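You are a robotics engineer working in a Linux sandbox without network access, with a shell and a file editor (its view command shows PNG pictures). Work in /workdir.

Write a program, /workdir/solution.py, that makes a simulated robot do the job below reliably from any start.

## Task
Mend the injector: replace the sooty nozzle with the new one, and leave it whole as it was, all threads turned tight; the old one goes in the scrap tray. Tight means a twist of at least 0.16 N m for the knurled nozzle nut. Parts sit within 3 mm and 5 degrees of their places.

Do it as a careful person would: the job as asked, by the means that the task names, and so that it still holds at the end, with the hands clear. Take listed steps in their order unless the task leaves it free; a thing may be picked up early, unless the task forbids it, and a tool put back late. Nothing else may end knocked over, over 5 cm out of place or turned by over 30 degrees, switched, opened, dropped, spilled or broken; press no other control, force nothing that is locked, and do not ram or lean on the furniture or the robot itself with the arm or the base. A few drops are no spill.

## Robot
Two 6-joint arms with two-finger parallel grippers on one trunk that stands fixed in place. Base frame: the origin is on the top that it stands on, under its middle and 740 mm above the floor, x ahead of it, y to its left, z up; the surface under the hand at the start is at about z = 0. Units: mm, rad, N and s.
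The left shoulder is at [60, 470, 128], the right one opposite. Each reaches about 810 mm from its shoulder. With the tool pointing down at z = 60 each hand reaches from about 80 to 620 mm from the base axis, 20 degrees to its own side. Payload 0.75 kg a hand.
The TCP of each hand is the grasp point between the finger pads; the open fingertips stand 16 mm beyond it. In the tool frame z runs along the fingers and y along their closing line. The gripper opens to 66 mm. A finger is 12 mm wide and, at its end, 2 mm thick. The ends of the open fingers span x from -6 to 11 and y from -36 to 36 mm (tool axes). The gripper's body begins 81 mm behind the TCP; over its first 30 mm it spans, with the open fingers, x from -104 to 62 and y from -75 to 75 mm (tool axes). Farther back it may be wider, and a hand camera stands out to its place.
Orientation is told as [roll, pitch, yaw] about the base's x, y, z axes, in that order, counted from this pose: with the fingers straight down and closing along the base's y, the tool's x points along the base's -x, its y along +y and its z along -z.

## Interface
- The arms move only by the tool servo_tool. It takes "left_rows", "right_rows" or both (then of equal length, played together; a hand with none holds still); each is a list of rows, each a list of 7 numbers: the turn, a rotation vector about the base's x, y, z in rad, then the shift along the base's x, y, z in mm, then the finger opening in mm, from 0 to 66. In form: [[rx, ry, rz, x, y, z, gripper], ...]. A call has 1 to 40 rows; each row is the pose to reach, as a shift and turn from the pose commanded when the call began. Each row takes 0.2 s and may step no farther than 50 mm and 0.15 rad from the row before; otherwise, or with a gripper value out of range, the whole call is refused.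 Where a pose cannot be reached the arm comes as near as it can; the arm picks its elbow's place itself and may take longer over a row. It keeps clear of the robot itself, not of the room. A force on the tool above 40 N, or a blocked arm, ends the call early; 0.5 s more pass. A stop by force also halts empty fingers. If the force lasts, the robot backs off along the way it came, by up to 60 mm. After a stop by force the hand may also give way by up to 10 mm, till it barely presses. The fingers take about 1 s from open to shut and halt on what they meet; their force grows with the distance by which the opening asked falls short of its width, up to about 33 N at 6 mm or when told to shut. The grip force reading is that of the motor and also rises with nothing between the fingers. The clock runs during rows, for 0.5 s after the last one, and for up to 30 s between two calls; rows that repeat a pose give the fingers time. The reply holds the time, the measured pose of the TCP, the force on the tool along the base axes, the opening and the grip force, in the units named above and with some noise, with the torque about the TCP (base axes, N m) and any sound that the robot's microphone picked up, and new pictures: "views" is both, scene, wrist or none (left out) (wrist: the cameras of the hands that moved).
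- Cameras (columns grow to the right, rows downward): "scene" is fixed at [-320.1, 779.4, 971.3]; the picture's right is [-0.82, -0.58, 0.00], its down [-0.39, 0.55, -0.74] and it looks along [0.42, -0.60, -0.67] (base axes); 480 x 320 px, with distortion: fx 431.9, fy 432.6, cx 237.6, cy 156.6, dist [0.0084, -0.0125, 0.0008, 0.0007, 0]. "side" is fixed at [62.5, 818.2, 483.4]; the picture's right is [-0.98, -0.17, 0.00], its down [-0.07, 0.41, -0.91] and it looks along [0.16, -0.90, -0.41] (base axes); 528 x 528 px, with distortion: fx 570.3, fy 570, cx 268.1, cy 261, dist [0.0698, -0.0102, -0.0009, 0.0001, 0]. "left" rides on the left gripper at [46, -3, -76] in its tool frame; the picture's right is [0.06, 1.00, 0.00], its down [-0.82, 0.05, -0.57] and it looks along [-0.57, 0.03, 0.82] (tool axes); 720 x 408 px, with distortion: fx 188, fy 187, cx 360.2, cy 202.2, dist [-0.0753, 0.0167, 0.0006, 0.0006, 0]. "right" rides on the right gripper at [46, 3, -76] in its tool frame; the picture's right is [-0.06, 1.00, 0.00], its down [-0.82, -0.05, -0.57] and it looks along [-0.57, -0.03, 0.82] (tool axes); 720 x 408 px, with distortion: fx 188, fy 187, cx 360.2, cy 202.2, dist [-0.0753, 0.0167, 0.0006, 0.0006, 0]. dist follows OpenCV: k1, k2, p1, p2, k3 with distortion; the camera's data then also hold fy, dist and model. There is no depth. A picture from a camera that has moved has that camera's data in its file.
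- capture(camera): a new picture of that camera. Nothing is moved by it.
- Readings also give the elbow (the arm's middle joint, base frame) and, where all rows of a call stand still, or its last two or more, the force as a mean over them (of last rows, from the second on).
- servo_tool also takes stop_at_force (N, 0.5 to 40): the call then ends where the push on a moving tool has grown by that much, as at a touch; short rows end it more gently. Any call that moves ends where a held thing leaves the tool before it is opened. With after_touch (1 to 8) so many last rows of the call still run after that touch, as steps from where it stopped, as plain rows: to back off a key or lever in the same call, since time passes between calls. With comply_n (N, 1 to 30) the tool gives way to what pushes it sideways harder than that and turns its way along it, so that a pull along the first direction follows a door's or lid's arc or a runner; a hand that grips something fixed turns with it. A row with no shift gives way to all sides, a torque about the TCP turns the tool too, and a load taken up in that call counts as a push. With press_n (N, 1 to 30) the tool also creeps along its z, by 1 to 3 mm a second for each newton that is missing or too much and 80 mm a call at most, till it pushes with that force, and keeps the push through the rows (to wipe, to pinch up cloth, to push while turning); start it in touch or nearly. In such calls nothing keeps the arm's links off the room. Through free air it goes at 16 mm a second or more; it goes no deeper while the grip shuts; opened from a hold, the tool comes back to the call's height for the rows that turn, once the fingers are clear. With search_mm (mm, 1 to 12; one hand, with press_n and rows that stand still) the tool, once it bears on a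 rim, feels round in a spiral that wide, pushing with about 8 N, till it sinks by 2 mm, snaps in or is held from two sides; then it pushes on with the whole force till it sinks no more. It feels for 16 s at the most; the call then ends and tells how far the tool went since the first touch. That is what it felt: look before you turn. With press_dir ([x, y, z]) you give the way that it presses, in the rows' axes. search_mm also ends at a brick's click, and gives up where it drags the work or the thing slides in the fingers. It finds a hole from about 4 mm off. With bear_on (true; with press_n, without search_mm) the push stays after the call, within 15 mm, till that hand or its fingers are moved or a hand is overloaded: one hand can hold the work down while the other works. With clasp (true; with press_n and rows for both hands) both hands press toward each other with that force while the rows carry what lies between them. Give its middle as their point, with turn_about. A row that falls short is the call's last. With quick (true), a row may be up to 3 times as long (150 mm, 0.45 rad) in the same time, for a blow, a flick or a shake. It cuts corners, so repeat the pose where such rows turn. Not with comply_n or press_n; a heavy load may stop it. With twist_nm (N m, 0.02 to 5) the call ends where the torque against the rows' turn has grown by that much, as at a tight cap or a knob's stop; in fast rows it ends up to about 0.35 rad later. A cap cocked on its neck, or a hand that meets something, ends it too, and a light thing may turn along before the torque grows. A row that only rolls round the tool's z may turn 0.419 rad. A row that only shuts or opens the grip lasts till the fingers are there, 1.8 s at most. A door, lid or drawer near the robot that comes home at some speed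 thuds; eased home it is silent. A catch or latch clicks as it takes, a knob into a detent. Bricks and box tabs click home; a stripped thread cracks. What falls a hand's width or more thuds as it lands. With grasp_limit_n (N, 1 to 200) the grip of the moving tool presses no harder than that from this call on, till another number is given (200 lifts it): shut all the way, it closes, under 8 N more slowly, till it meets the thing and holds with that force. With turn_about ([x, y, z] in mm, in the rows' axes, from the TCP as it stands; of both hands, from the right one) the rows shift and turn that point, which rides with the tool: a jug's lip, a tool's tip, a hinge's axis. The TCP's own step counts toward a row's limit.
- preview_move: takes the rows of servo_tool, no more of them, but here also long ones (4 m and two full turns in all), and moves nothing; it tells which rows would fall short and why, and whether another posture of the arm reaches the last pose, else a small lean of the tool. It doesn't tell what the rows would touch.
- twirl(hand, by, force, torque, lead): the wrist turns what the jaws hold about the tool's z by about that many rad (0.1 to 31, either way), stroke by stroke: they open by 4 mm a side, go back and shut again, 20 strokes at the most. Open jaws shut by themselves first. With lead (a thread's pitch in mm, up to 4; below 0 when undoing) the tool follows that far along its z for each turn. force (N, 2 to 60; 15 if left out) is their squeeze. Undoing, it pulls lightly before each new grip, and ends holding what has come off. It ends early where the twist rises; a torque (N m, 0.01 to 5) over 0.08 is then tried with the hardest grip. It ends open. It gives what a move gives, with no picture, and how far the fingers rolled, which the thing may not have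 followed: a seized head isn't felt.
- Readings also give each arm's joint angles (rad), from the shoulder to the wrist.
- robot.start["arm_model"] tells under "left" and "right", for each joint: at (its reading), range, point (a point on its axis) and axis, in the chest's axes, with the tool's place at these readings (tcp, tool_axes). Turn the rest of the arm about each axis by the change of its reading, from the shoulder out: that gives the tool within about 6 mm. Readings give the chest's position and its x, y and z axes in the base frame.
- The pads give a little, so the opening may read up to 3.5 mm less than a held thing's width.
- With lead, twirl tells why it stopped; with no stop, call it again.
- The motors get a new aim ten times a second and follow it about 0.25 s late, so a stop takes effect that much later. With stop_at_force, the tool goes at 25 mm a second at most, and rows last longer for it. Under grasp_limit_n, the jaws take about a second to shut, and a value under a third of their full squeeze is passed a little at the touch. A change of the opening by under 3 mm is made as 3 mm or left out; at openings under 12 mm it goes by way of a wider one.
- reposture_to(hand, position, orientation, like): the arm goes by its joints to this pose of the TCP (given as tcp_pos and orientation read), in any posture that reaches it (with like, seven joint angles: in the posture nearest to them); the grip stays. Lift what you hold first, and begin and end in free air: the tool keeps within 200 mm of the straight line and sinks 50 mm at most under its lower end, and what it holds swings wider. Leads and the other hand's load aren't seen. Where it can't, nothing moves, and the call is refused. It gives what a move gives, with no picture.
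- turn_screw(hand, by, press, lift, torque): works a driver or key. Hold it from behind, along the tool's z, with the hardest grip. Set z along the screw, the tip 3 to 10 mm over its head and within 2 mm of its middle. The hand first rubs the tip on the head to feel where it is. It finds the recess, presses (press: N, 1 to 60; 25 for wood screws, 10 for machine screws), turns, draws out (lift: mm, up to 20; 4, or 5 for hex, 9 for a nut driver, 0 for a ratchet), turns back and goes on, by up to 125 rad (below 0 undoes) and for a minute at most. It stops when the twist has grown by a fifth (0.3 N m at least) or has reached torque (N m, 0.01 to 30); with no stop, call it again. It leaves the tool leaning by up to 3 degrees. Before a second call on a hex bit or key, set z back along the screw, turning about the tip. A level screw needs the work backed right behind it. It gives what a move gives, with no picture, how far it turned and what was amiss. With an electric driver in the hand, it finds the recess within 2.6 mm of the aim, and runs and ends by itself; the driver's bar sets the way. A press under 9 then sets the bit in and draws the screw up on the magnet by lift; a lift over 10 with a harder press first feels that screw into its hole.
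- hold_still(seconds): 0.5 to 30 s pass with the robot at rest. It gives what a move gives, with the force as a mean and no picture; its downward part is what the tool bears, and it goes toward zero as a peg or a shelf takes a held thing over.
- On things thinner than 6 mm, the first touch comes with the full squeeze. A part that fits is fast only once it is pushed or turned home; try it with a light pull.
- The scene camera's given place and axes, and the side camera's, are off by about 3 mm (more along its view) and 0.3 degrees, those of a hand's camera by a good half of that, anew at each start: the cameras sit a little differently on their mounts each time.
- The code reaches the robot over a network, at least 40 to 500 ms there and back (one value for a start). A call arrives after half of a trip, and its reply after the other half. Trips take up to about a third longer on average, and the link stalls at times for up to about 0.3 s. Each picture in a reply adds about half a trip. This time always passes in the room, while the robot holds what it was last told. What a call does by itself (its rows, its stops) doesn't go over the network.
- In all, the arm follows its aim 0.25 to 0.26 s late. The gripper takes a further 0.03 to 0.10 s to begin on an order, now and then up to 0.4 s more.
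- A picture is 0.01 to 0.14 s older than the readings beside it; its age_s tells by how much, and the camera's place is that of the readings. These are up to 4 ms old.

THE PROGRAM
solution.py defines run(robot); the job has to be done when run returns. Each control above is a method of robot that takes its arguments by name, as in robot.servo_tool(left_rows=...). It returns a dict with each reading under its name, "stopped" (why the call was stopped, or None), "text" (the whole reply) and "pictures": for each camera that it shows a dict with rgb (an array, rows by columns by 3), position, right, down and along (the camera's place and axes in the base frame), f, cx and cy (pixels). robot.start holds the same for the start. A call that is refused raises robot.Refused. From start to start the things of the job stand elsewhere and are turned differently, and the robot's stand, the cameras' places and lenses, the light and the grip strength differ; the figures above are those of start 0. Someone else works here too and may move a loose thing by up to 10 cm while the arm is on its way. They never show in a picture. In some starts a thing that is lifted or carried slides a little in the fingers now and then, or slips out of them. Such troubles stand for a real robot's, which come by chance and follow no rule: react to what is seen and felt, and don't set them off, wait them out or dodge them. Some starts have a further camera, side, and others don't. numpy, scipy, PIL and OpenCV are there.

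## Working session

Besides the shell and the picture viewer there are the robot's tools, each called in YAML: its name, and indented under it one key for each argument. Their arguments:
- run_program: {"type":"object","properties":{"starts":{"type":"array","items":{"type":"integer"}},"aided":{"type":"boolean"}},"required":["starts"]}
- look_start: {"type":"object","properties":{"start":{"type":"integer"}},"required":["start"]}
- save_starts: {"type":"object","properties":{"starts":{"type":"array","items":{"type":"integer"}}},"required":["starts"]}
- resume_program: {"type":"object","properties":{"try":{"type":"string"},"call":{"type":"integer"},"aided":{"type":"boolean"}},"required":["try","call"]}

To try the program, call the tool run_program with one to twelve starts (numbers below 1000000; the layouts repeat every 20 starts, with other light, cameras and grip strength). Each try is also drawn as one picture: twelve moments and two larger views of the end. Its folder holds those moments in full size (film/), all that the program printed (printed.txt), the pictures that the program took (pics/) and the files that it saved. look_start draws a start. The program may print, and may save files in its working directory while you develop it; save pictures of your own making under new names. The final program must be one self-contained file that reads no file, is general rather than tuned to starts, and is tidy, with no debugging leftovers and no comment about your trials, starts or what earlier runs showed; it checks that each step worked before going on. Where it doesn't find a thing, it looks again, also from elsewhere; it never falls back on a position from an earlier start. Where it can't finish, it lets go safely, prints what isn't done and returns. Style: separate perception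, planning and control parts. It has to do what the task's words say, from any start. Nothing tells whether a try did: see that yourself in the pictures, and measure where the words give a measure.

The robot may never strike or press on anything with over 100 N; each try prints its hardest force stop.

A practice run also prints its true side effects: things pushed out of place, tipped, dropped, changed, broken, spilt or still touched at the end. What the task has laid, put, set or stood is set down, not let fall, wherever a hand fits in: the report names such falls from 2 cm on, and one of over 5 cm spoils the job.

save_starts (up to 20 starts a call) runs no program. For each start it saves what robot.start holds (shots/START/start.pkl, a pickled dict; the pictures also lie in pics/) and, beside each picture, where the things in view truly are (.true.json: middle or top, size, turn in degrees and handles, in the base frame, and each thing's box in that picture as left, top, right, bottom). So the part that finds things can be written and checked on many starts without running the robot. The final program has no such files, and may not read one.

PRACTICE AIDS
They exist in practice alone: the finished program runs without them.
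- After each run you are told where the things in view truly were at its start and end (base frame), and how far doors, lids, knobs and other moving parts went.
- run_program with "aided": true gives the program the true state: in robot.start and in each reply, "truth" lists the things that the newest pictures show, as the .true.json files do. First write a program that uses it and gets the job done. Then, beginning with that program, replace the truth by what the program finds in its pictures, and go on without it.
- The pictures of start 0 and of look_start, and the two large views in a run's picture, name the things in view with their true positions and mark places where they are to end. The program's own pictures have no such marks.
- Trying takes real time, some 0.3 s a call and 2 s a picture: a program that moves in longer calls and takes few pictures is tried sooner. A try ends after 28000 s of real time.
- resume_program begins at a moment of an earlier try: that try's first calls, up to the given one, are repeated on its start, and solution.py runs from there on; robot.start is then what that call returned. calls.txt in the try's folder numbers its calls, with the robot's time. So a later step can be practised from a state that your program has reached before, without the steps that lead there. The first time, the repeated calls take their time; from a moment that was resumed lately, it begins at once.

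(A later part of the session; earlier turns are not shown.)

```bash
cd /workdir; sed 's/  */ /g' runs/020_start2/trace.txt | cut -c1-150 | grep -v 'true_on\|< settle\|< roll' | head -150
```

```text
 0 c0 > survey
 0 c0 > find_vise
 6 c1 < travel 1 calls None p [248.8 402.7 330.9] q6 0.34 miss [ 1.2 -2.7 -10.9] [1. 1.1 0. ] F [7.2, -3.6, 8.3] gap 66.1
 10 c2 < travel 1 calls None p [163.8 -47.4 205.1] q6 -1.33 miss [ 1.2 -1.1 0.2] [-0.3 0.3 -0.1] F [-2.5, -10.5, -3.1] gap 66.1
 10 c3 < find_vise 3 calls None (array([167.6, -42.5, 0. ]), 'yaw 4.2', 'off', array([-7.4, 7.5, -0. ]))
 10 c3 #13 room_view whole sup 0.80 n 265 d [ -1.1 -16. 2.2] [-0.2 0. -2.7] 
 10 c3 > overview right 
 13 c4 < travel 1 calls None p [165.5 -42.9 204.4] q6 -1.33 miss [-0.5 0.4 0.9] [-0. -0. 0.1] F [-3.0, -13.5, -5.9] gap 66.1
 16 c6 < travel 1 calls None p [103.2 -42.9 215.4] q6 -1.35 miss [ 0.1 0.4 -0.3] [0.2 0.1 0.2] F [-2.6, -14.0, -5.8] gap 66.1
 19 c8 < travel 1 calls None p [227.1 -42.7 214.2] q6 -1.32 miss [-0.4 0.2 0.9] [ 0.3 -0. -0.5] F [0.8, 2.8, 5.4] gap 66.1
 22 c10 < travel 1 calls None p [275.9 -41.3 240.2] q6 -1.34 miss [ 0.7 -1.2 -0.8] [-0.2 -0.2 -0.1] F [0.1, 6.5, -0.9] gap 66.1
 22 c13 #22 room_view whole sup 0.84 n 292 d [ 8.6 -6.7 -1.5] [ 0.1 0. -3.4] 
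 22 c13 > find_tray 
 22 c13 #23 fit_tray hull sup 0.90 n 102 d [ 3. -3.8 -0.5] [0.1 0.1 1.2] 
 22 c13 #24 fit_tray hull sup 0.55 n 47 d [ 3.6 -0.2 -0.4] [-0. 0. 5.6] 
 22 c13 #25 fit_tray hull sup 0.95 n 46 d [-9.1 2.4 -0. ] [0. 0. 3.1] 
 22 c13 #26 fit_tray hull sup 0.89 n 102 d [ 2.8 -3.6 -0.5] [0. 0. 1.1] 
 22 c13 #27 fit_tray hull sup 0.82 n 82 d [-8.3 5.6 -1. ] [ 0.1 0. -2.5] 
 22 c13 < find_tray 0 calls None [194.2 125. 0. ]
 22 c13 > find new nozzle 
 22 c13 > hover new nozzle [311.9 -71. 0. ]
 46 c14 < travel 1 calls None p [311.8 -70.5 86.2] q6 0.61 miss [ 0. 1.5 -0.2] [-0. -0.7 0.5] F [0.5, 2.2, 5.3] gap 66.1
 46 c15 #270 identify new nozzle sup 0.57 n 141 d [ 0. -0. -0.1] [-0.1 -0.1 -0. ] foot [312.9 -69.6 -0.2] err [ 2.2 10. -0.2] tilt 0.2/0
 46 c15 < find 2 calls None (array([312.8, -69.5, -0.2]), array([ 0., -0., 1.]), [318.0, -87.0, 27.0])
 46 c15 > carry sleeve cost 3 right lean -0 goal [ 200. -163.3 0. ] [0. 0. 1.]
 46 c15 > pick right sleeve 
 55 c18 < travel 3 calls None p [167.5 -39.7 175.2] q6 0.00 miss [ 0.7 -0.4 0.3] [ 0.1 0.3 -0. ] F [2.1, 2.0, 5.6] gap 45.1
 55 c19 #272 spot sleeve sup 0.59 n 100 d [-0.2 0.1 0.7] [-0.1 0. 0. ] foot [167.5 -42.5 121.7] err [-0.2 0.1 0.7] tilt 0.1/0
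 58 c21 #274 spot sleeve sup 0.64 n 90 d [ 0. -0.2 0.3] [-0.1 -0. 0. ] foot [167.5 -42.7 121.9] err [-0.1 -0.1 0.9] tilt 0.1/0
 62 c23 < slide 2 calls 1.00 p [167.9 -40.5 138.2] q6 0.01 miss [0.2 0.3 1.2] [-0. -0.1 -0. ] F [0.6, 2.5, 3.9] gap 45.1
 62 c24 #276 spot sleeve sup 0.65 n 87 d [-0.1 -0.2 0.1] [-0.2 -0. -0. ] foot [167.4 -42.8 122. ] err [-0.3 -0.3 1. ] tilt 0.2/0
 65 c25 < grasp 1 calls None p [168.1 -40.5 137.4] q6 0.01 F [2.3, 8.0, 11.2] gap 19.6
 65 c25 > lift right
 72 c30 < slide 5 calls 1.00 p [167.7 -40.9 174.1] q6 0.01 miss [0.5 0.5 0.3] [ 0.3 -0.2 -0. ] F [-0.1, 0.2, -6.9] gap 19.6
 72 c31 #278 true_hold sleeve sup 0.74 n 73 d [ 0.3 1.2 -0.2] [ 0.1 -0.1 -0. ] foot [167.6 -42.2 157.5] err [ 0. 1.4 -0.5] tilt 0.1/0
 72 c31 > place right [ 200. -163.3 0. ]
 72 c31 > bring right [ 200. -163.3 0. ] 32.00
 81 c34 < travel 3 calls None p [ 201.2 -164.1 46.8] q6 -0.80 miss [0.1 1.2 1.7] [0.1 0.1 0.3] F [0.2, 0.5, 3.6] gap 19.6
 82 c36 #280 true_hold sleeve sup 0.84 n 73 d [ 1.2 0.4 -0.3] [-0.2 0.6 -0. ] foot [ 200.1 -163.5 30.2] err [9.6 2.1 0.2] tilt 1.2/1
 86 c38 #282 true_hold sleeve sup 0.67 n 73 d [0.9 0.5 0.3] [ 0.8 -2.5 0. ] foot [ 199.4 -163.6 9.3] err [8.4 1.9 0.3] tilt 3.3/0
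 94 c43 < slide 4 calls 0.00 p [ 202.4 -162.3 16.6] q6 -0.75 miss [-0.3 -0.4 -3.6] [-0.4 0.1 -0.3] F [-0.2, -1.1, 13.5] gap 19.6
 94 c44 #284 true_hold sleeve sup 0.75 n 73 d [1. 0.4 0.2] [ 0.4 -1.2 -0. ] foot [ 200.1 -162.9 0.6] err [8.6 1.6 0.6] tilt 1.3/0
 94 c44 > release right
 100 c48 #286 spot sleeve sup 0.57 n 113 d [0.2 0.2 0.4] [ 0. -0. 0.] foot [ 200.5 -162.7 0.4] err [8.9 1.8 0.4] tilt 0.0/0
 100 c48 > take_nut_off
 100 c48 > reach_nut
 109 c51 < travel 3 calls None p [168.5 -41.5 173.6] q6 0.01 miss [-0.9 -1. 1.4] [ 0.1 0. -0.2] F [4.5, 15.9, 3.1] gap 53.5
 119 c56 < grasp 1 calls None p [167.8 -42.6 105.8] q6 -2.70 F [-0.8, -3.5, 0.7] gap 28.0
 133 c62 < grasp 1 calls None p [167.8 -42.2 107.9] q6 -2.70 F [-0.7, 0.7, -0.7] gap 28.0
 150 c70 < grasp 1 calls None p [167.8 -42. 107.6] q6 -2.70 F [5.3, 14.6, -0.1] gap 28.0
 171 c81 < grasp 1 calls None p [167.1 -41.2 109.6] q6 -2.70 F [-2.9, -10.6, 0.2] gap 27.7
 186 c88 < grasp 1 calls None p [167.8 -42.6 112.1] q6 -2.70 F [0.6, -3.6, 1.6] gap 28.0
 194 c91 > carry nut cost 2 right lean -0 goal [275.9 20. 0. ] [0. 0. 1.]
 194 c91 > pick right nut 
 202 c93 < travel 2 calls None p [168. -43.5 191.6] q6 0.01 miss [-0.4 0.9 -1.6] [-0.2 0. -0.3] F [-0.2, 2.1, -5.0] gap 53.2
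 202 c94 #294 spot nut sup 0.57 n 113 d [-0.2 0.5 -0.4] [-0.1 -0.2 0. ] foot [167.5 -42.1 78.6] err [-0.2 0.5 -0.4] tilt 0.2/0
 207 c96 #296 spot nut sup 0.72 n 106 d [ 0.4 -0.1 0.7] [-0. -0.1 0. ] foot [167.8 -42.1 79.3] err [0.1 0.4 0.3] tilt 0.1/0
 210 c98 < slide 2 calls 1.00 p [167.6 -41.4 111.7] q6 0.01 miss [ 0.2 -0.8 0.6] [-0.2 -0.3 -0. ] F [0.0, 3.9, 4.8] gap 53.2
 213 c101 #298 spot nut sup 0.75 n 102 d [ 0.1 -0.2 -0.1] [ 0.1 -0.1 0. ] foot [167.9 -42.3 79.2] err [0.2 0.1 0.2] tilt 0.1/0
 216 c102 < grasp 1 calls None p [167.7 -40.9 113.9] q6 0.00 F [-0.7, 0.4, 4.2] gap 28.0
 216 c102 > lift right
 232 c114 < slide 12 calls 1.00 p [168.1 -40.9 191.4] q6 0.00 miss [-0.5 0.1 -0.2] [0.2 0.1 0.1] F [-0.1, -1.2, -7.7] gap 28.0
 232 c115 #300 true_hold nut sup 0.80 n 83 d [ 0.1 -0.1 -0.6] [ 0. -0.1 0. ] foot [168.3 -41.5 156.6] err [-0.4 1. -1.4] tilt 0.1/0
 232 c115 > place right [275.9 20. 0. ]
 232 c115 > bring right [275.9 20. 0. ] 32.00
 243 c118 < travel 3 calls None p [278.1 19. 64.9] q6 -1.19 miss [-1.7 1. 1.9] [-0. 0.3 0.3] F [-2.3, -3.8, 1.4] gap 28.0
 244 c120 #302 true_hold nut sup 0.73 n 84 d [ 0.2 -0.1 -0.6] [-0. -0.3 -0. ] foot [275.6 20.7 30.8] err [-2.9 7.2 -0.2] tilt 0.2/0
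 247 c122 #304 true_hold nut sup 0.80 n 82 d [-0.1 -0.1 -0.2] [-0.2 -0.2 0. ] foot [275.2 21.3 10.7] err [-3.4 7.9 0.7] tilt 0.3/0
 255 c127 < slide 5 calls 0.00 p [276.3 21.3 34.6] q6 -1.18 miss [ 0. -1.5 -3.2] [-0.2 0.3 -0.3] F [3.1, 7.8, 12.9] gap 28.0
 255 c128 #306 true_hold nut sup 0.74 n 82 d [-0.4 -0.1 -0.1] [-0.4 0.1 0. ] foot [275.6 21.4 0.4] err [-3. 6.9 0.4] tilt 0.0/0
 255 c128 > release right
 262 c132 #308 spot nut sup 0.70 n 133 d [-0.4 0.5 0.2] [-0.1 0.1 0. ] foot [275.2 21.8 0.2] err [-3.4 7.4 0.2] tilt 0.2/0
 262 c132 > carry sooty nozzle cost 14 left lean -0 goal [186.8 132.4 4. ] [0. 0. 1.]
 262 c132 > pick left sooty nozzle 
 268 c133 < travel 1 calls None p [ 246.4 -403.4 328.7] q6 -0.35 miss [ 3.6 3.4 -8.7] [-0.6 1.7 -0.1] F [6.1, 3.9, 5.6] gap 53.2
 268 c133 > overview left 
 274 c134 < travel 1 calls None p [163.7 -32.4 192.1] q6 1.37 miss [ 1.2 0.1 13.2] [-1.3 0.7 -0. ] F [-4.4, 20.8, -7.2] gap 66.1
 276 c136 < travel 1 calls None p [102.5 -32.4 215.7] q6 1.41 miss [ 0.7 0.1 -0.7] [-0.1 -0. 0.1] F [-4.7, 26.4, -11.3] gap 66.1
 280 c138 < travel 1 calls None p [225. -34.9 211.5] q6 1.25 miss [1.6 2.6 3.6] [-0.1 -0.5 0.2] F [-1.8, 8.4, -2.5] gap 66.1
 283 c140 < travel 1 calls None p [276.3 -31.3 234.5] q6 1.21 miss [ 0.3 -1.1 4.8] [-1.1 -0.3 -0.2] F [-0.9, -0.2, -4.8] gap 66.1
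 289 c143 < travel 2 calls None p [171.4 -43.6 177.4] q6 -0.04 miss [-3.4 -0.9 2.6] [-0.2 0.2 -0.3] F [1.6, -6.9, 6.8] gap 33.0
 289 c144 #318 spot sooty nozzle sup 0.72 n 60 d [ 0.2 -0.5 -0.9] [-0.1 -0.2 -0.1] foot [167.8 -43.1 93.1] err [ 0.1 -0.5 -0.9] tilt 0.2/0
 292 c146 #320 spot sooty nozzle sup 0.61 n 48 d [-0.2 -0.1 -0. ] [ 0. 0. -0.] foot [167.5 -43.1 93.1] err [-0.2 -0.6 -0.9] tilt 0.0/0
 298 c150 < slide 4 calls 0.00 p [169.1 -44.8 138.7] q6 -0.05 miss [-1.3 -0.2 -1.6] [0.2 0.2 0.2] F [5.2, -22.7, 5.6] gap 33.0
 310 c159 #322 spot sooty nozzle sup 0.64 n 50 d [-0. 0.1 -0. ] [ 0. -0.1 -0. ] foot [167.4 -43. 93.1] err [-0.2 -0.4 -0.9] tilt 0.1/0
 313 c160 < grasp 1 calls None p [167.9 -45.1 140. ] q6 -0.05 F [0.9, -3.0, 0.7] gap 8.1
 313 c160 > lift left
 321 c166 < slide 6 calls 1.00 p [167.4 -43.5 181.4] q6 -0.05 miss [ 0.5 -1.7 0.6] [-0.1 -0.1 0.3] F [-4.0, 27.1, -10.6] gap 8.1
 321 c167 #324 true_hold sooty nozzle sup 0.68 n 30 d [ 0. 0.4 -1. ] [ 0.3 0.1 -0. ] foot [167. -41.2 134.9] err [-0.5 0.3 -1.1] tilt 0.3/0
 321 c167 > place left [186.8 132.4 4. ]
 321 c167 > bring left [186.8 132.4 4. ] 32.00
 327 c168 < travel 1 calls None p [187.5 128.5 88.4] q6 -1.07 miss [-2. 2.3 -5.9] [-0.1 -0.2 0.3] F [4.7, -13.9, -0.7] gap 8.1
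 328 c170 #326 true_hold sooty nozzle sup 0.98 n 30 d [ 0.4 0.4 -0.5] [ 0.1 -0.2 0. ] foot [187.5 132.9 36.6] err [-11.2 1.6 -0.4] tilt 0.3/1
 328 c170 #327 fit_tray hull sup 0.84 n 29 d [-0.7 -0.7 -0.3] [ 0. -0. 1.7] 
 328 c172 > find_tray 
 328 c172 #328 fit_tray hull sup 0.85 n 30 d [-1. -0.9 -1. ] [ 0. -0. 2.7] 
 328 c172 #329 fit_tray hull sup 0.72 n 102 d [ 7.4 -8.3 -0.3] [0. 0. 1.5] 
 328 c172 #330 fit_tray hull sup 0.74 n 77 d [ 22.3 -24.5 -0.1] [ 0. -0. -2.4] 
 328 c172 < find_tray 0 calls None [194.8 124.3 0. ]
 328 c172 < follow_tray 2 calls 0.91 (array([194.8, 124.3, 0. ]), [202.0, 125.0, 13.0])
 334 c174 #332 true_hold sooty nozzle sup 0.85 n 30 d [ 0.4 0.3 -0.8] [ 0.3 -0.3 -0. ] foot [186.8 133.9 9.3] err [-11.8 1.3 -0.7] tilt 0.4/0
 334 c174 #333 fit_tray hull sup 0.87 n 41 d [-3.5 2. -0.7] [ 0. -0. 1.3] 
 334 c174 < follow_tray 0 calls 4.07 (array([191.2, 126.3, 0. ]), [202.0, 125.0, 13.0])
 339 c177 < slide 3 calls 0.00 p [184.5 130.7 48.9] q6 -1.05 miss [ 0.9 0. -1.6] [ 0. 0.1 -0.3] F [-3.1, 5.4, 12.4] gap 8.1
 339 c178 #335 true_hold sooty nozzle sup 0.72 n 14 d [ 0. 0.2 -0.8] [ 0. 0. -0.] foot [185.5 132.2 2.7] err [-12. 0.9 -1.3] tilt 0.3/0
 339 c178 > release left
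 346 c182 #337 spot sooty nozzle sup 0.72 n 60 d [-0.1 0.1 -0.3] [-0.1 -0.1 -0. ] foot [185.6 132.5 3.7] err [-12.1 2.1 -0.3] tilt 0.1/0
 346 c182 > hover spacer [167.6 -42.5 84. ]
 352 c183 < travel 1 calls None p [249. 400.8 322.3] q6 0.36 miss [ 1. -0.8 -2.3] [-0.1 1.5 -0.4] F [1.1, -1.3, -7.1] gap 33.3
 359 c185 < travel 2 calls None p [168.5 -39.5 132.3] q6 0.00 miss [-0.3 -0.6 0.7] [ 0.1 0.4 -0. ] F [3.1, 15.2, 1.2] gap 66.1
 359 c186 #340 spot spacer sup 0.86 n 62 d [ 0. 0.3 -0.1] [-0. 0. 0.] foot [167.6 -42.2 83.9] err [0. 0.3 2.4] tilt 0.0/0
 359 c186 > carry new nozzle cost 3 right lean -0 goal [167.6 -42.5 94. ] [0. 0. 1.]
 359 c186 > pick right new nozzle 
 367 c188 < travel 2 calls None p [311.6 -69.5 86.2] q6 2.00 miss [-0.7 0.2 -0.3] [ 0.1 0.3 -0. ] F [1.8, 1.7, 4.6] gap 33.0
 367 c189 #342 spot new nozzle sup 0.61 n 141 d [-0.5 -0. -0.2] [-0.1 -0.1 0. ] foot [312.3 -69.6 -0.4] err [ 1.6 10. -0.4] tilt 0.1/0
 371 c191 #344 spot new nozzle sup 0.65 n 145 d [ 0.3 -0.2 0.6] [ 0. -0.1 0. ] foot [312.5 -69.7 0.2] err [1.8 9.9 0.2] tilt 0.1/0
 374 c193 < slide 2 calls 1.00 p [309.9 -69.2 43. ] q6 2.01 miss [ 0.6 -0.2 1.2] [ 0.1 -0.1 -0.4] F [1.6, 2.6, 3.6] gap 33.0
 378 c197 #346 spot new nozzle sup 0.67 n 147 d [-0.1 0.2 -0.2] [-0. -0. -0.] foot [312.3 -69.5 0. ] err [ 1.7 10.1 0. ] tilt 0.0/0
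 381 c198 < grasp 1 calls None p [310.7 -69.8 43.8] q6 2.01 F [7.7, 13.0, -0.2] gap 8.1
 381 c198 > lift right
 384 c200 #348 true_hold new nozzle sup 0.74 n 93 d [-0.4 0.2 -0.9] [-0.1 -0.2 -0. ] foot [312.8 -69.5 40.9] err [ 1.1 11. -0.1] tilt 0.2/0
 384 c200 > place right [167.6 -42.5 94. ]
 384 c200 > bring right [167.6 -42.5 94. ] 20.00
 394 c202 < travel 2 calls None p [167. -40.6 159. ] q6 0.00 miss [ 0.8 -0.7 -1.1] [-0.5 0.3 -0.2] F [4.2, 13.1, 0.5] gap 8.1
 395 c204 #350 true_hold new nozzle sup 0.77 n 92 d [ 0. -0.3 1.2] [-0.2 -0. 0. ] foot [168. -43.4 115.5] err [0.4 0.2 1.5] tilt 0.2/0
 400 c207 #352 true_hold new nozzle sup 0.75 n 93 d [ 0.1 0.1 -0.4] [-0.4 0.2 0. ] foot [167.9 -42.8 102.6] err [ 0.5 0.8 -0.4] tilt 0.4/0
 414 c217 < slide 5 calls 0.00 p [167.9 -41. 136.8] q6 0.01 miss [-0.2 -0.4 -2.4] [-0.3 0.1 -0.3] F [0.3, 7.4, 14.2] gap 8.1
 414 c218 #354 true_hold new nozzle sup 0.78 n 77 d [ 0.1 -0. -0.2] [-0.3 0.1 -0. ] foot [167.6 -42.2 93.5] err [-0.1 1.1 -0.5] tilt 0.5/0
 414 c218 > release right
 421 c222 #356 spot new nozzle sup 0.65 n 141 d [ 0.2 0.2 -0.4] [-0. 0. 0.] foot [167.7 -42.2 93.6] err [ 0.1 0.3 -0.4] tilt 0.1/0
 421 c222 > carry nut cost 2 right lean -0 goal [167.6 -42.5 79. ] [0. 0. 1.]
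 421 c222 > pick right nut 
 428 c224 < travel 2 calls None p [275.6 22.1 80.1] q6 -1.19 miss [-0.3 -0.2 0.1] [-0.2 -0.1 0.3] F [0.9, 3.7, 4.7] gap 53.2
 428 c225 #358 spot nut sup 0.72 n 133 d [ 0.2 -0.1 0.2] [-0. 0. 0.] foot [275.5 21.8 0.4] err [-3.2 7.4 0.4] tilt 0.0/0
 431 c227 #360 spot nut sup 0.76 n 131 d [ 0.4 -0.6 -0.1] [-0.1 -0.1 -0. ] foot [275.9 21.2 0.3] err [-2.8 6.8 0.3] tilt 0.1/0
 435 c229 < slide 2 calls 1.00 p [276.3 21.9 33.9] q6 -1.18 miss [-0.6 -0.7 -0.5] [-0.2 0.3 -0.2] F [0.9, 3.8, 4.2] gap 53.2
 449 c240 #362 spot nut sup 0.73 n 127 d [ 0.4 -0. 0. ] [-0.1 -0.1 0. ] foot [276.2 21.2 0.3] err [-2.5 6.8 0.3] tilt 0.1/0
 451 c241 < grasp 1 calls None p [275.4 21.1 31.7] q6 -1.19 F [1.3, 2.2, 4.1] gap 28.0
 451 c241 > lift right
 454 c243 #364 true_hold nut sup 0.67 n 83 d [1.1 0. 0.2] [ 0.1 -0.1 0. ] foot [275.6 21.4 42.3] err [-3.1 8.1 -0.7] tilt 0.4/0
 454 c243 > place right [167.6 -42.5 79. ]
 454 c243 > bring right [167.6 -42.5 79. ] 78.00
 464 c246 < travel 3 calls None p [167.9 -43.7 189.1] q6 0.01 miss [-0.5 0.6 0.1] [-0. 0. -0.2] F [1.0, 2.8, 4.3] gap 28.0
 465 c248 #366 true_hold nut sup 0.80 n 84 d [0.3 0.9 0.5] [-0.1 0. -0. ] foot [168.1 -42.5 156.5] err [-0.5 1.1 -0.5] tilt 0.3/0
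 469 c250 #368 true_hold nut sup 0.78 n 85 d [0.3 1.2 0.2] [ 0.1 -0. -0. ] foot [167.4 -42.3 124.4] err [-0.2 1.2 -0.6] tilt 0.2/0
 472 c252 #370 true_hold nut sup 0.77 n 83 d [0.2 0.7 0.3] [-0.4 0.2 -0. ] foot [167.2 -42.5 108.2] err [-0.4 0.2 -0.8] tilt 0.6/0
 484 c260 < slide 8 calls 0.00 p [167.9 -42.9 111.1] q6 0.01 miss [-0.5 -0.4 -3. ] [-0.4 0.1 -0.2] F [3.0, 4.9, 11.0] gap 28.0
 484 c261 #372 true_hold nut sup 0.79 n 61 d [0.1 0.4 0.7] [-1. 0.2 0. ] foot [167.8 -42.2 79.2] err [0.2 0.4 0.2] tilt 0.1/0
 484 c261 > release right
 491 c265 #374 spot nut sup 0.67 n 108 d [-0.3 -0.2 0.2] [-0. -0.1 0. ] foot [167.5 -42.4 79.2] err [-0.1 0.2 0.2] tilt 0.1/0
```

View /workdir/runs/020_start2/film.png

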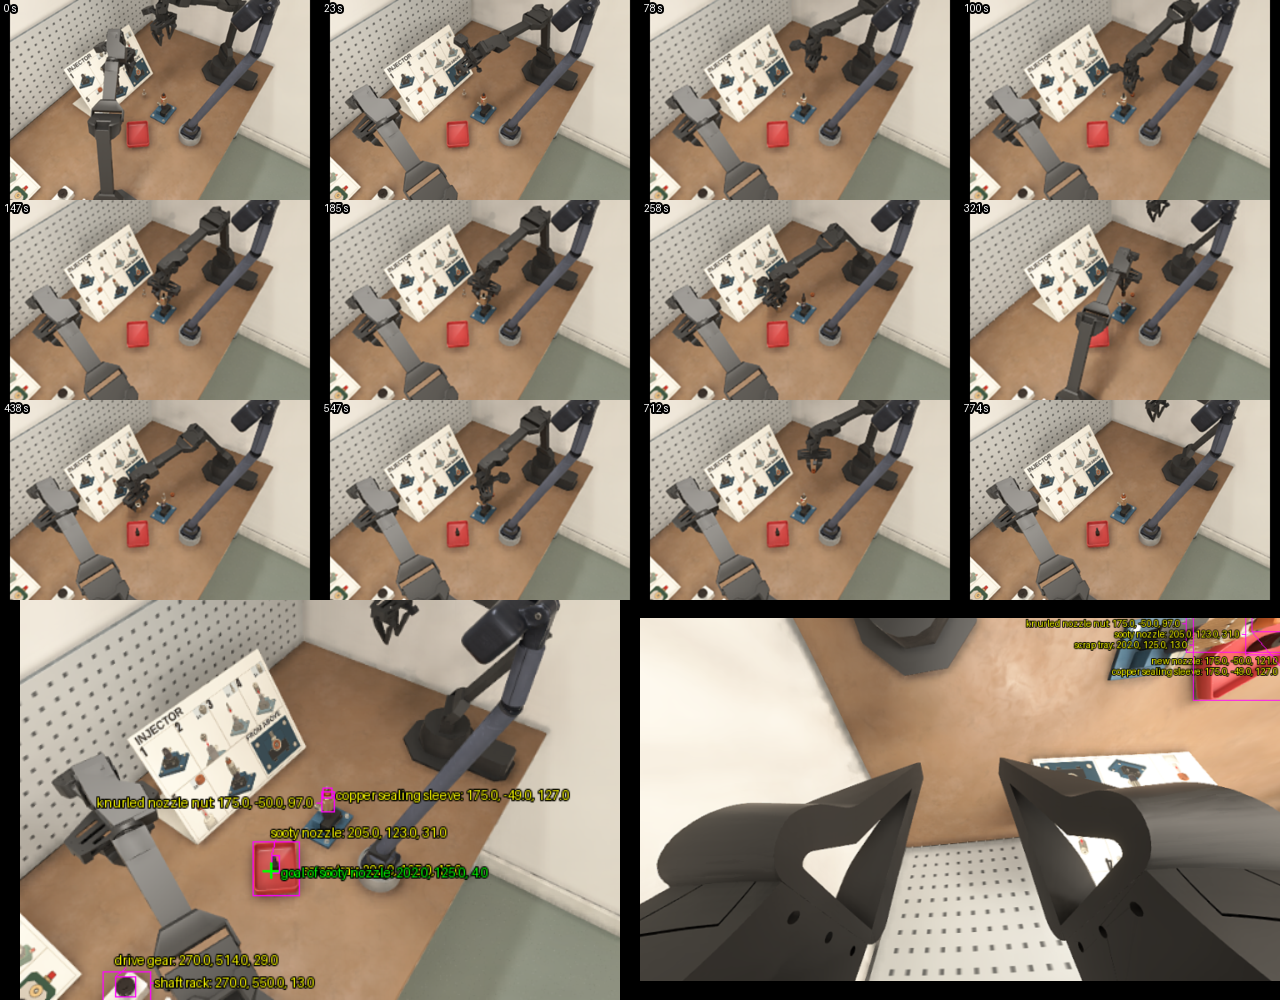

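run_program:
  starts: [44,45,46,47,48,49,50,51]
  aided: true

```text
start 44: the program ran to its end; ended at 653 s after 466 calls; force stops 0; side effects: none; picture: runs/021_start44/film.png
truly, at the start (base frame, mm): new nozzle middle [138.0, -192.0, 27.0], turned -163.0 degrees; copper sealing sleeve middle [225.0, -50.0, 127.0], turned -90.0 degrees; knurled nozzle nut middle [225.0, -50.0, 97.0], turned -90.0 degrees; sooty nozzle middle [225.0, -50.0, 121.0], turned -90.0 degrees; scrap top [137.0, 132.0, 4.0], turned -125.0 degrees; leaflet middle [433.0, -92.0, 133.0], turned -80.0 degrees; drive gear middle [320.0, 514.0, 29.0], turned -90.0 degrees; pump rotor middle [320.0, 586.0, 26.0], turned -90.0 degrees; pump vane middle [240.0, 493.0, 16.0], turned -90.0 degrees; pump vane middle [240.0, 531.0, 16.0], turned -90.0 degrees; shaft rack middle [320.0, 550.0, 13.0], turned -90.0 degrees; vane rack middle [240.0, 550.0, 6.0], turned -90.0 degrees; brass thumb nut middle [170.0, 520.0, 8.0], turned -90.0 degrees; feed pump block middle [250.0, 750.0, 41.0], turned -90.0 degrees; leaflet middle [528.0, 750.0, 133.0], turned -90.0 degrees
truly, at the end (base frame, mm): nozzle spacer middle [225.0, -50.0, 90.0], turned -91.0 degrees; new nozzle middle [225.0, -50.0, 121.0], turned -169.0 degrees; copper sealing sleeve middle [224.0, -50.0, 127.0], turned -79.0 degrees; knurled nozzle nut middle [225.0, -50.0, 97.0], turned 88.0 degrees; sooty nozzle middle [136.0, 129.0, 31.0], turned -71.0 degrees; scrap top [137.0, 132.0, 4.0], turned -125.0 degrees; drive gear middle [320.0, 514.0, 29.0], turned -90.0 degrees; pump vane middle [240.0, 493.0, 16.0], turned -90.0 degrees; pump vane middle [240.0, 531.0, 16.0], turned -90.0 degrees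; brass thumb nut middle [170.0, 520.0, 8.0], turned -90.0 degrees; vane rack middle [240.0, 550.0, 6.0], turned -90.0 degrees; shaft rack middle [320.0, 550.0, 13.0], turned -90.0 degrees; pump rotor middle [320.0, 586.0, 26.0], turned -90.0 degrees; leaflet middle [433.0, -92.0, 133.0], turned -80.0 degrees; scrap tray middle [137.0, 132.0, 13.0], turned -125.0 degrees
358 pick Lost('the nut is not in its place')
The injector is mended.
time 652 calls 466 pics 85 cpu 73

start 45: the program ran to its end; ended at 535 s after 388 calls; force stops 0; side effects: none; picture: runs/021_start45/film.png
truly, at the start (base frame, mm): new nozzle middle [127.0, -104.0, 27.0], turned 177.0 degrees; copper sealing sleeve middle [225.0, -100.0, 127.0], turned -90.0 degrees; knurled nozzle nut middle [225.0, -100.0, 97.0], turned -90.0 degrees; sooty nozzle middle [225.0, -100.0, 121.0], turned -90.0 degrees; scrap top [157.0, 115.0, 4.0], turned -74.0 degrees; drive gear middle [320.0, 464.0, 29.0], turned -90.0 degrees; pump rotor middle [320.0, 536.0, 26.0], turned -90.0 degrees; shaft rack middle [320.0, 500.0, 13.0], turned -90.0 degrees; pump vane middle [240.0, 481.0, 16.0], turned -90.0 degrees; vane rack middle [240.0, 500.0, 6.0], turned -90.0 degrees; leaflet middle [515.0, -82.0, 133.0], turned -79.0 degrees; leaflet middle [529.0, 700.0, 133.0], turned -90.0 degrees; brass thumb nut middle [170.0, 470.0, 8.0], turned -90.0 degrees; feed pump block middle [250.0, 700.0, 41.0], turned -90.0 degrees
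truly, at the end (base frame, mm): new nozzle middle [225.0, -100.0, 121.0], turned -139.0 degrees; copper sealing sleeve middle [225.0, -100.0, 127.0], turned -89.0 degrees; knurled nozzle nut middle [225.0, -100.0, 97.0], turned 5.0 degrees; sooty nozzle middle [162.0, 113.0, 31.0], turned -109.0 degrees; scrap top [157.0, 115.0, 4.0], turned -74.0 degrees; drive gear middle [320.0, 464.0, 29.0], turned -90.0 degrees; pump vane middle [240.0, 481.0, 16.0], turned -90.0 degrees; pump rotor middle [320.0, 536.0, 26.0], turned -90.0 degrees; brass thumb nut middle [170.0, 470.0, 8.0], turned -90.0 degrees; vane rack middle [240.0, 500.0, 6.0], turned -90.0 degrees; shaft rack middle [320.0, 500.0, 13.0], turned -90.0 degrees; feed pump block middle [250.0, 700.0, 41.0], turned -90.0 degrees; scrap tray middle [157.0, 115.0, 13.0], turned -74.0 degrees
The injector is mended.
time 535 calls 388 pics 72 cpu 51

start 46: the program ran to its end; ended at 570 s after 405 calls; force stops 0; side effects: none; picture: runs/021_start46/film.png
truly, at the start (base frame, mm): new nozzle middle [342.0, -105.0, 27.0], turned -79.0 degrees; copper sealing sleeve middle [225.0, 0.0, 127.0], turned -90.0 degrees; knurled nozzle nut middle [225.0, 0.0, 97.0], turned -90.0 degrees; sooty nozzle middle [225.0, 0.0, 121.0], turned -90.0 degrees; scrap top [111.0, 202.0, 4.0], turned -110.0 degrees; leaflet middle [552.0, -85.0, 133.0], turned -75.0 degrees; scrap tray middle [111.0, 202.0, 13.0], turned -110.0 degrees
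truly, at the end (base frame, mm): nozzle spacer middle [225.0, 0.0, 90.0], turned -90.0 degrees; new nozzle middle [225.0, 0.0, 121.0], turned 55.0 degrees; copper sealing sleeve middle [224.0, 0.0, 127.0], turned -90.0 degrees; knurled nozzle nut middle [225.0, 0.0, 97.0], turned -56.0 degrees; sooty nozzle middle [109.0, 200.0, 31.0], turned -52.0 degrees; scrap top [111.0, 201.0, 4.0], turned -110.0 degrees; vane rack middle [240.0, 600.0, 6.0], turned -90.0 degrees; shaft rack middle [320.0, 600.0, 13.0], turned -90.0 degrees; scrap tray middle [111.0, 201.0, 13.0], turned -110.0 degrees
The injector is mended.
time 570 calls 405 pics 78 cpu 54

start 47: the program ran to its end; ended at 629 s after 393 calls; force stops 0; side effects: none; picture: runs/021_start47/film.png
truly, at the start (base frame, mm): new nozzle middle [171.0, -62.0, 27.0], turned 21.0 degrees; copper sealing sleeve middle [275.0, -100.0, 127.0], turned -90.0 degrees; knurled nozzle nut middle [275.0, -100.0, 97.0], turned -90.0 degrees; sooty nozzle middle [275.0, -100.0, 121.0], turned -90.0 degrees; scrap top [276.0, 109.0, 4.0], turned -103.0 degrees; drive gear middle [370.0, 464.0, 29.0], turned -90.0 degrees; pump rotor middle [370.0, 536.0, 26.0], turned -90.0 degrees; pump vane middle [290.0, 481.0, 16.0], turned -90.0 degrees; pump vane middle [290.0, 443.0, 16.0], turned -90.0 degrees; shaft rack middle [370.0, 500.0, 13.0], turned -90.0 degrees; vane rack middle [290.0, 500.0, 6.0], turned -90.0 degrees; brass thumb nut middle [220.0, 470.0, 8.0], turned -90.0 degrees; leaflet middle [562.0, -72.0, 133.0], turned -92.0 degrees; feed pump block middle [300.0, 700.0, 41.0], turned -90.0 degrees; scrap tray middle [276.0, 109.0, 13.0], turned -103.0 degrees; leaflet middle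 [578.0, 700.0, 133.0], turned -90.0 degrees
truly, at the end (base frame, mm): new nozzle middle [275.0, -100.0, 121.0], turned 6.0 degrees; copper sealing sleeve middle [274.0, -100.0, 127.0], turned -89.0 degrees; knurled nozzle nut middle [275.0, -100.0, 97.0], turned 3.0 degrees; sooty nozzle middle [271.0, 114.0, 31.0], turned -114.0 degrees; scrap top [276.0, 109.0, 4.0], turned -103.0 degrees; pump vane middle [290.0, 443.0, 16.0], turned -90.0 degrees; drive gear middle [370.0, 464.0, 29.0], turned -90.0 degrees; pump vane middle [290.0, 481.0, 16.0], turned -90.0 degrees; brass thumb nut middle [220.0, 470.0, 8.0], turned -90.0 degrees; vane rack middle [290.0, 500.0, 6.0], turned -90.0 degrees; pump rotor middle [370.0, 536.0, 26.0], turned -90.0 degrees; shaft rack middle [370.0, 500.0, 13.0], turned -90.0 degrees; scrap tray middle [276.0, 109.0, 13.0], turned -103.0 degrees; feed pump block middle [300.0, 700.0, 41.0], turned -90.0 degrees
The injector is mended.
time 628 calls 393 pics 72 cpu 49

start 48: the program ran to its end; ended at 589 s after 459 calls; force stops 0; side effects: none; picture: runs/021_start48/film.png
truly, at the start (base frame, mm): new nozzle middle [105.0, -75.0, 27.0], turned -167.0 degrees; copper sealing sleeve middle [175.0, 50.0, 127.0], turned -90.0 degrees; knurled nozzle nut middle [175.0, 50.0, 97.0], turned -90.0 degrees; sooty nozzle middle [175.0, 50.0, 121.0], turned -90.0 degrees; scrap top [41.0, 152.0, 4.0], turned -104.0 degrees; leaflet middle [434.0, 13.0, 133.0], turned -103.0 degrees; scrap tray middle [41.0, 152.0, 13.0], turned -104.0 degrees
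truly, at the end (base frame, mm): new nozzle middle [175.0, 50.0, 121.0], turned 135.0 degrees; copper sealing sleeve middle [175.0, 50.0, 127.0], turned -90.0 degrees; knurled nozzle nut middle [175.0, 50.0, 97.0], turned 4.0 degrees; sooty nozzle middle [43.0, 149.0, 31.0], turned -52.0 degrees; scrap top [41.0, 152.0, 4.0], turned -104.0 degrees; pump vane middle [190.0, 593.0, 16.0], turned -90.0 degrees
The injector is mended.
time 589 calls 459 pics 72 cpu 54

start 49: the program ran to its end; ended at 619 s after 412 calls; force stops 0; side effects: none; picture: runs/021_start49/film.png
truly, at the start (base frame, mm): new nozzle middle [366.0, 3.0, 27.0], turned 44.0 degrees; copper sealing sleeve middle [275.0, 0.0, 127.0], turned -90.0 degrees; knurled nozzle nut middle [275.0, 0.0, 97.0], turned -90.0 degrees; sooty nozzle middle [275.0, 0.0, 121.0], turned -90.0 degrees; scrap top [298.0, 221.0, 4.0], turned -62.0 degrees; scrap tray middle [298.0, 221.0, 13.0], turned -62.0 degrees; leaflet middle [506.0, -38.0, 133.0], turned -91.0 degrees
truly, at the end (base frame, mm): new nozzle middle [275.0, 0.0, 121.0], turned 161.0 degrees; copper sealing sleeve middle [275.0, 0.0, 127.0], turned -101.0 degrees; knurled nozzle nut middle [275.0, 0.0, 97.0], turned 21.0 degrees; sooty nozzle middle [301.0, 218.0, 31.0], turned -13.0 degrees; scrap top [298.0, 220.0, 4.0], turned -62.0 degrees; scrap tray middle [298.0, 220.0, 13.0], turned -62.0 degrees; shaft rack middle [370.0, 600.0, 13.0], turned -90.0 degrees
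The injector is mended.
time 619 calls 412 pics 76 cpu 58

start 50: the program ran to its end; ended at 642 s after 399 calls; force stops 0; side effects: none; picture: runs/021_start50/film.png
truly, at the start (base frame, mm): new nozzle middle [214.0, -132.0, 27.0], turned 156.0 degrees; copper sealing sleeve middle [275.0, -50.0, 127.0], turned -90.0 degrees; knurled nozzle nut middle [275.0, -50.0, 97.0], turned -90.0 degrees; sooty nozzle middle [275.0, -50.0, 121.0], turned -90.0 degrees; scrap top [145.0, 88.0, 4.0], turned -123.0 degrees; scrap tray middle [145.0, 88.0, 13.0], turned -123.0 degrees; leaflet middle [609.0, -35.0, 133.0], turned -79.0 degrees
truly, at the end (base frame, mm): new nozzle middle [275.0, -50.0, 121.0], turned 177.0 degrees; copper sealing sleeve middle [275.0, -51.0, 127.0], turned -90.0 degrees; knurled nozzle nut middle [275.0, -50.0, 97.0], turned 2.0 degrees; sooty nozzle middle [141.0, 84.0, 31.0], turned -2.0 degrees; scrap top [145.0, 88.0, 4.0], turned -123.0 degrees; pump vane middle [290.0, 493.0, 16.0], turned -90.0 degrees; drive gear middle [370.0, 514.0, 29.0], turned -90.0 degrees; pump vane middle [290.0, 531.0, 16.0], turned -90.0 degrees; brass thumb nut middle [220.0, 520.0, 8.0], turned -90.0 degrees; vane rack middle [290.0, 550.0, 6.0], turned -90.0 degrees; pump rotor middle [370.0, 586.0, 26.0], turned -90.0 degrees; shaft rack middle [370.0, 550.0, 13.0], turned -90.0 degrees
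The injector is mended.
time 642 calls 399 pics 74 cpu 54

start 51: the program ran to its end; ended at 748 s after 574 calls; force stops 0; side effects: none; picture: runs/021_start51/film.png
truly, at the start (base frame, mm): new nozzle middle [176.0, -174.0, 27.0], turned 115.0 degrees; copper sealing sleeve middle [225.0, -50.0, 127.0], turned -90.0 degrees; knurled nozzle nut middle [225.0, -50.0, 97.0], turned -90.0 degrees; sooty nozzle middle [225.0, -50.0, 121.0], turned -90.0 degrees; scrap top [253.0, 110.0, 4.0], turned -115.0 degrees; scrap tray middle [253.0, 110.0, 13.0], turned -115.0 degrees; leaflet middle [524.0, -161.0, 133.0], turned -81.0 degrees
truly, at the end (base frame, mm): new nozzle middle [225.0, -50.0, 121.0], turned 104.0 degrees; copper sealing sleeve middle [224.0, -50.0, 127.0], turned -91.0 degrees; knurled nozzle nut middle [225.0, -50.0, 97.0], turned 7.0 degrees; sooty nozzle middle [249.0, 111.0, 31.0], turned -56.0 degrees; scrap top [253.0, 110.0, 4.0], turned -115.0 degrees; pump vane middle [240.0, 493.0, 16.0], turned -90.0 degrees; drive gear middle [320.0, 514.0, 29.0], turned -90.0 degrees; pump vane middle [240.0, 531.0, 16.0], turned -90.0 degrees; brass thumb nut middle [170.0, 520.0, 8.0], turned -90.0 degrees; vane rack middle [240.0, 550.0, 6.0], turned -90.0 degrees; pump rotor middle [320.0, 586.0, 26.0], turned -90.0 degrees; shaft rack middle [320.0, 550.0, 13.0], turned -90.0 degrees; leaflet middle [524.0, -161.0, 133.0], turned -81.0 degrees; scrap tray middle [253.0, 110.0, 13.0], turned -115.0 degrees
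The injector is mended.
time 748 calls 574 pics 76 cpu 57
```

```bash
cd /workdir; grep -n -A42 'pick.*nut' runs/021_start44/trace.txt | sed 's/  */ /g' | cut -c1-170 | grep -v '< settle' | sed -n '36,90p'; echo; for r in runs/021_*; do echo $r; grep -c '< settle' $r/trace.txt; grep '< settle' $r/trace.txt | awk '{for(i=1;i<=NF;i++) if($i=="settle"){printf "%s ", $(i+1)}} END{print ""}'; done
```

```text
135- 246 c153 #292 true_on vise sup 0.91 n 175 d [-0.3 -3.9 0.3] [-0.7 0.2 0.2] 
136- 248 c154 < travel 1 calls None p [267.6 -16.7 212.7] q6 1.23 miss [1.2 0.4 2.3] [ 0.3 -0.3 0.1] F [3.7, -13.5, 3.1] gap 66.0
137- 248 c155 #294 true_on vise sup 0.93 n 79 d [0.8 1.9 0.5] [ 0.3 -0.3 -0.1] 
138- 250 c156 < travel 1 calls None p [319.3 -16.1 236.7] q6 1.21 miss [-0.5 -0.3 2.7] [0. 0.1 0. ] F [-1.1, 5.7, -0.9] gap 66.0
139- 250 c157 #296 true_on vise sup 0.00 n 0 d [0. 0. 0.] [0. 0. 0.] 
--
211: 350 c241 > pick right nut 
212- 358 c243 < travel 2 calls None p [ 290.9 -157.3 81.1] q6 2.20 miss [ 0.5 1.4 -1.2] [ 0.2 -0.1 0.1] F [1.4, 3.0, 5.9] gap 53.2
213- 358 c244 #334 true_on vise sup 0.86 n 56 d [-0.1 0.4 -0.1] [ 0.1 -0. 0.1] 
214- 358 c244 #335 spot nut sup 0.01 n 133 d [ 0.2 0.3 -0. ] [-0. -0. 0.] foot [ 291.6 -155.6 -0.1] err [10.5 59.8 -0.1] tilt 0.0/0
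215: 358 c244 !! pick Lost('the nut is not in its place')
216- 358 c244 > put_right the nut is not in its place
217- 358 c244 > recover nut
218- 358 c244 > find nut 
219- 358 c244 > overview right 
220- 366 c245 < travel 1 calls None p [ 269.4 -154.4 206.3] q6 -0.98 miss [ 0.5 -1.5 -1. ] [-0.6 0.3 -0.2] F [0.1, -0.5, -9.0] gap 66.0
221- 366 c246 #337 true_on vise sup 0.93 n 158 d [-0.2 -0.4 0.2] [-0.1 0.1 -0. ] 
222- 368 c247 < travel 1 calls None p [ 209. -157.1 216.6] q6 -0.98 miss [-0.8 1.2 -1.5] [ 0.4 -0.2 0. ] F [-8.2, -11.0, -6.9] gap 66.0
223- 368 c248 #339 true_on vise sup 0.94 n 108 d [-0.8 -0.3 0.1] [-0.1 0.1 0. ] 
224- 370 c249 < travel 1 calls None p [ 331.5 -155.1 215.5] q6 -1.01 miss [ 0.1 -0.8 -0.4] [-0.6 -0.1 -0.4] F [7.3, 12.6, 5.3] gap 66.0
225- 370 c250 #341 true_on vise sup 0.00 n 0 d [0. 0. 0.] [0. 0. 0.] 
226- 372 c251 < travel 1 calls None p [ 381.7 -153.9 236.6] q6 -1.10 miss [-0.1 -2. 2.8] [ 0.2 -0.1 0.1] F [-5.6, -8.5, -3.5] gap 66.0
227- 372 c252 #343 true_on vise sup 0.00 n 0 d [0. 0. 0.] [0. 0. 0.] 
228- 372 c254 > hover nut [ 281.1 -216.8 0. ]
229- 394 c256 < travel 2 calls None p [ 280.6 -218.4 79.2] q6 0.82 miss [0.4 1.6 0.8] [ 0.4 -0.5 -0.3] F [1.0, 2.4, 5.9] gap 66.0
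230- 394 c257 #555 true_on vise sup 0.92 n 154 d [ 1. -0.3 -0.8] [-0.1 -0.2 -0.2] 
231- 394 c257 #566 identify nut sup 0.69 n 133 d [-0. 0.2 -0.4] [0.1 0. 0. ] foot [ 279. -215.3 -1.3] err [-2.1 0. -1.3] tilt 0.1/0
232- 394 c257 < find 13 calls None (array([ 279. , -215.4, -1.3]), array([ 0., -0., 1.]), [279.0, -218.0, 24.0])
233- 394 c257 > hover new nozzle [228.4 -47.5 93.9]
234- 400 c259 < travel 2 calls None p [229.2 -43.7 177.4] q6 -0.01 miss [-0.1 -2. 2.5] [0.2 0.2 0.3] F [-5.7, -16.6, -6.2] gap 66.0
235- 400 c260 #568 true_on vise sup 0.94 n 166 d [0.3 0.2 0.2] [-0. -0.1 0. ] 
236- 400 c260 #569 spot new nozzle sup 0.67 n 141 d [-0.1 -0. -0. ] [-0.1 0.1 0. ] foot [228.3 -47.5 93.9] err [ 0.2 -0.1 -0.1] tilt 0.1/0
237- 400 c260 > carry nut cost 1 right lean -0 goal [227.1 -47.4 79. ] [0. 0. 1.]
238: 400 c260 > pick right nut 
239- 405 c262 < travel 2 calls None p [ 280.7 -214.4 78.2] q6 0.80 miss [-1.7 -0.9 0.6] [-0. 0.1 0.2] F [0.5, 0.4, 6.6] gap 53.0
240- 405 c263 #570 true_on vise sup 0.88 n 136 d [ 0.9 -0.3 -0.4] [-0. -0.1 -0.1] 
241- 405 c263 #571 spot nut sup 0.70 n 133 d [-0.3 -0. -0. ] [-0. 0. -0.] foot [ 278.7 -215.4 -1.3] err [-2.4 0. -1.3] tilt 0.0/0
242- 408 c265 #572 true_on vise sup 0.85 n 136 d [ 0.3 0. -0.4] [-0.1 -0.1 -0.1] 
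243- 408 c265 #573 spot nut sup 0.73 n 133 d [ 0.2 -0.3 1. ] [ 0.1 -0.1 0. ] foot [ 278.9 -215.7 -0.3] err [-2.3 -0.3 -0.3] tilt 0.1/0
244- 410 c267 < slide 2 calls 1.00 p [ 278.9 -214.6 32. ] q6 0.80 miss [-0. -1.1 0.6] [-0. -0. 0.] F [2.3, 1.5, 6.6] gap 53.0
246- 418 c276 #574 true_on vise sup 0.83 n 135 d [ 0.2 -0. -0.3] [-0. -0.1 -0.1] 
247- 418 c276 #575 spot nut sup 0.76 n 129 d [-0.1 0. 0.3] [ 0.2 -0. -0. ] foot [ 278.8 -215.7 -0. ] err [-2.4 -0.3 -0. ] tilt 0.2/0
248- 420 c277 < grasp 1 calls None p [ 279.2 -214. 34.2] q6 0.80 F [2.4, 2.6, 0.3] gap 28.0
249- 420 c277 > lift right
250- 422 c279 #576 true_on vise sup 0.90 n 76 d [-0. -0.1 -0.2] [-0. -0. 0.] 
251- 422 c279 #577 true_hold nut sup 0.83 n 82 d [ 0.1 -1.3 -0.4] [-0.3 0.2 -0. ] foot [ 280.3 -215.2 47.2] err [-3. 0.1 -0.8] tilt 0.5/0
252- 422 c279 > place right [227.1 -47.4 79. ]
253- 422 c279 > bring right [227.1 -47.4 79. ] 78.00
254- 429 c282 < travel 3 calls None p [227.8 -45. 187.3] q6 0.00 miss [-0.2 -0.8 4. ] [-0.1 0.1 -0.4] F [7.1, 20.0, 4.2] gap 28.0
255- 430 c284 #578 true_on vise sup 0.92 n 142 d [0.1 0. 0.2] [-0. -0. 0.1] 
256- 430 c284 #579 true_hold nut sup 0.80 n 84 d [-0.5 -1.2 -0.7] [-0.3 0.4 -0. ] foot [227.2 -47.2 156.4] err [ 0.1 1.2 -1.6] tilt 0.1/0
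258- 433 c286 #580 true_on vise sup 0.92 n 141 d [ 0.2 -0.2 -0.1] [-0.1 -0. 0. ] 
259- 433 c286 #581 true_hold nut sup 0.82 n 83 d [-0.5 -1.3 -0.7] [-0.3 0.3 0. ] foot [229. -47. 126.6] err [ 0.9 0.3 -1.4] tilt 0.2/0
261- 437 c290 #582 true_on vise sup 0.91 n 135 d [0.5 0.1 0. ] [-0. -0.1 -0. ] 
262- 437 c290 #583 true_hold nut sup 0.77 n 84 d [-0.3 -0.9 -1. ] [-0. 0.1 -0. ] foot [227.4 -46.7 108.2] err [ 0.3 0.7 -0.8] tilt 0.1/0

runs/021_start44
30
6 1 2 1 3 1 4 2 3 1 0 10 0 0 0 10 3 8 0 2 10 0 2 2 3 0 0 6 9 3 
runs/021_start45
30
4 1 1 3 6 0 0 0 0 0 0 2 0 0 0 1 0 3 5 1 0 1 5 0 0 0 3 7 7 1 
runs/021_start46
30
0 1 1 2 4 6 5 1 3 0 0 0 0 0 3 3 0 2 0 0 0 1 3 0 1 0 6 3 3 4 
runs/021_start47
30
8 0 1 1 1 0 3 1 0 0 0 2 0 2 0 3 7 2 10 5 0 2 1 0 1 2 0 1 0 0 
runs/021_start48
30
3 1 0 10 4 6 3 1 2 0 0 0 0 0 0 2 7 6 3 5 10 1 9 5 5 2 2 10 1 9 
runs/021_start49
30
5 0 0 4 3 2 1 4 0 0 0 3 1 0 0 1 0 0 5 2 4 3 8 4 3 2 1 0 2 10 
runs/021_start50
30
8 0 0 1 0 0 2 0 0 0 0 0 2 0 3 2 1 10 5 0 0 0 3 1 4 7 0 4 4 0 
runs/021_start51
30
2 1 0 9 1 2 1 2 2 0 0 6 0 0 4 10 10 2 0 0 2 4 4 3 3 10 5 5 1 1 
```

```bash
cd /workdir; for r in runs/021_* runs/020_*; do echo $r; grep 'mean_twist' $r/trace.txt | awk '{for(i=1;i<=NF;i++) if($i=="calls"){printf "%s(%s) ", $(i+1), $(i+3)}} END{print ""}'; grep 'STOP\|TEXT' $r/trace.txt | cut -c1-150; done
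```

```text
runs/021_start44
0.05(-2.006) 0.08(-2.001) 0.08(-1.994) 0.05(-2.009) 0.05(-1.994) 0.19(1.069) 0.19(1.022) 0.25(0.992) 0.23(0.953) 0.31(0.915) 
runs/021_start45
0.08(-1.997) 0.04(-1.995) 0.06(-1.997) 0.09(-1.991) 0.04(-1.993) 0.28(0.922) 0.29(0.881) 0.28(0.842) 0.34(0.805) 
runs/021_start46
0.08(-2.001) 0.05(-1.991) 0.05(-1.996) 0.06(-1.992) 0.06(-1.993) 0.25(0.768) 0.27(0.732) 0.30(0.687) 0.30(0.655) 
runs/021_start47
0.05(-1.995) 0.04(-1.998) 0.04(-1.994) 0.05(-1.999) 0.03(-1.995) 0.09(2.559) 0.13(1.064) 0.21(0.881) 0.25(0.840) 0.29(0.803) 
runs/021_start48
0.06(-1.998) 0.02(-1.993) 0.04(-1.984) 0.02(-1.990) 0.05(-1.989) 0.15(1.067) 0.21(1.031) 0.18(0.989) 0.22(0.953) 0.23(0.913) 0.28(0.870) 
runs/021_start49
0.05(-2.006) 0.08(-1.991) 0.06(-1.994) 0.08(-2.002) 0.07(-1.995) 0.14(1.363) 0.24(1.218) 0.25(1.180) 0.28(1.142) 0.30(1.102) 
runs/021_start50
0.05(-2.005) 0.06(-1.989) 0.02(-2.003) 0.06(-1.999) 0.09(-1.984) 0.21(0.925) 0.22(0.886) 0.28(0.845) 0.31(0.808) 
runs/021_start51
0.21(0.455) 0.29(0.421) 0.30(0.382) 0.32(0.342) 0.33(0.304) 
  451 c298    STOP stopped in row 4 (right hand): the torque grew by the amount asked; the commanded pose is now the measured one
runs/020_start0
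0.04(-2.007) 0.08(-2.003) 0.05(-2.002) 0.07(-1.996) 0.06(-1.999) 0.12(1.061) 0.23(0.917) 0.26(0.882) 0.29(0.842) 0.35(0.806) 
runs/020_start2
0.06(-2.003) 0.13(-2.003) 0.05(-1.997) 0.05(-2.000) 0.05(-1.999) 0.23(0.323) 0.20(0.274) 0.28(0.241) 0.30(0.200) 0.32(0.164) 0.32(0.123) 0.38(0.089) 
```

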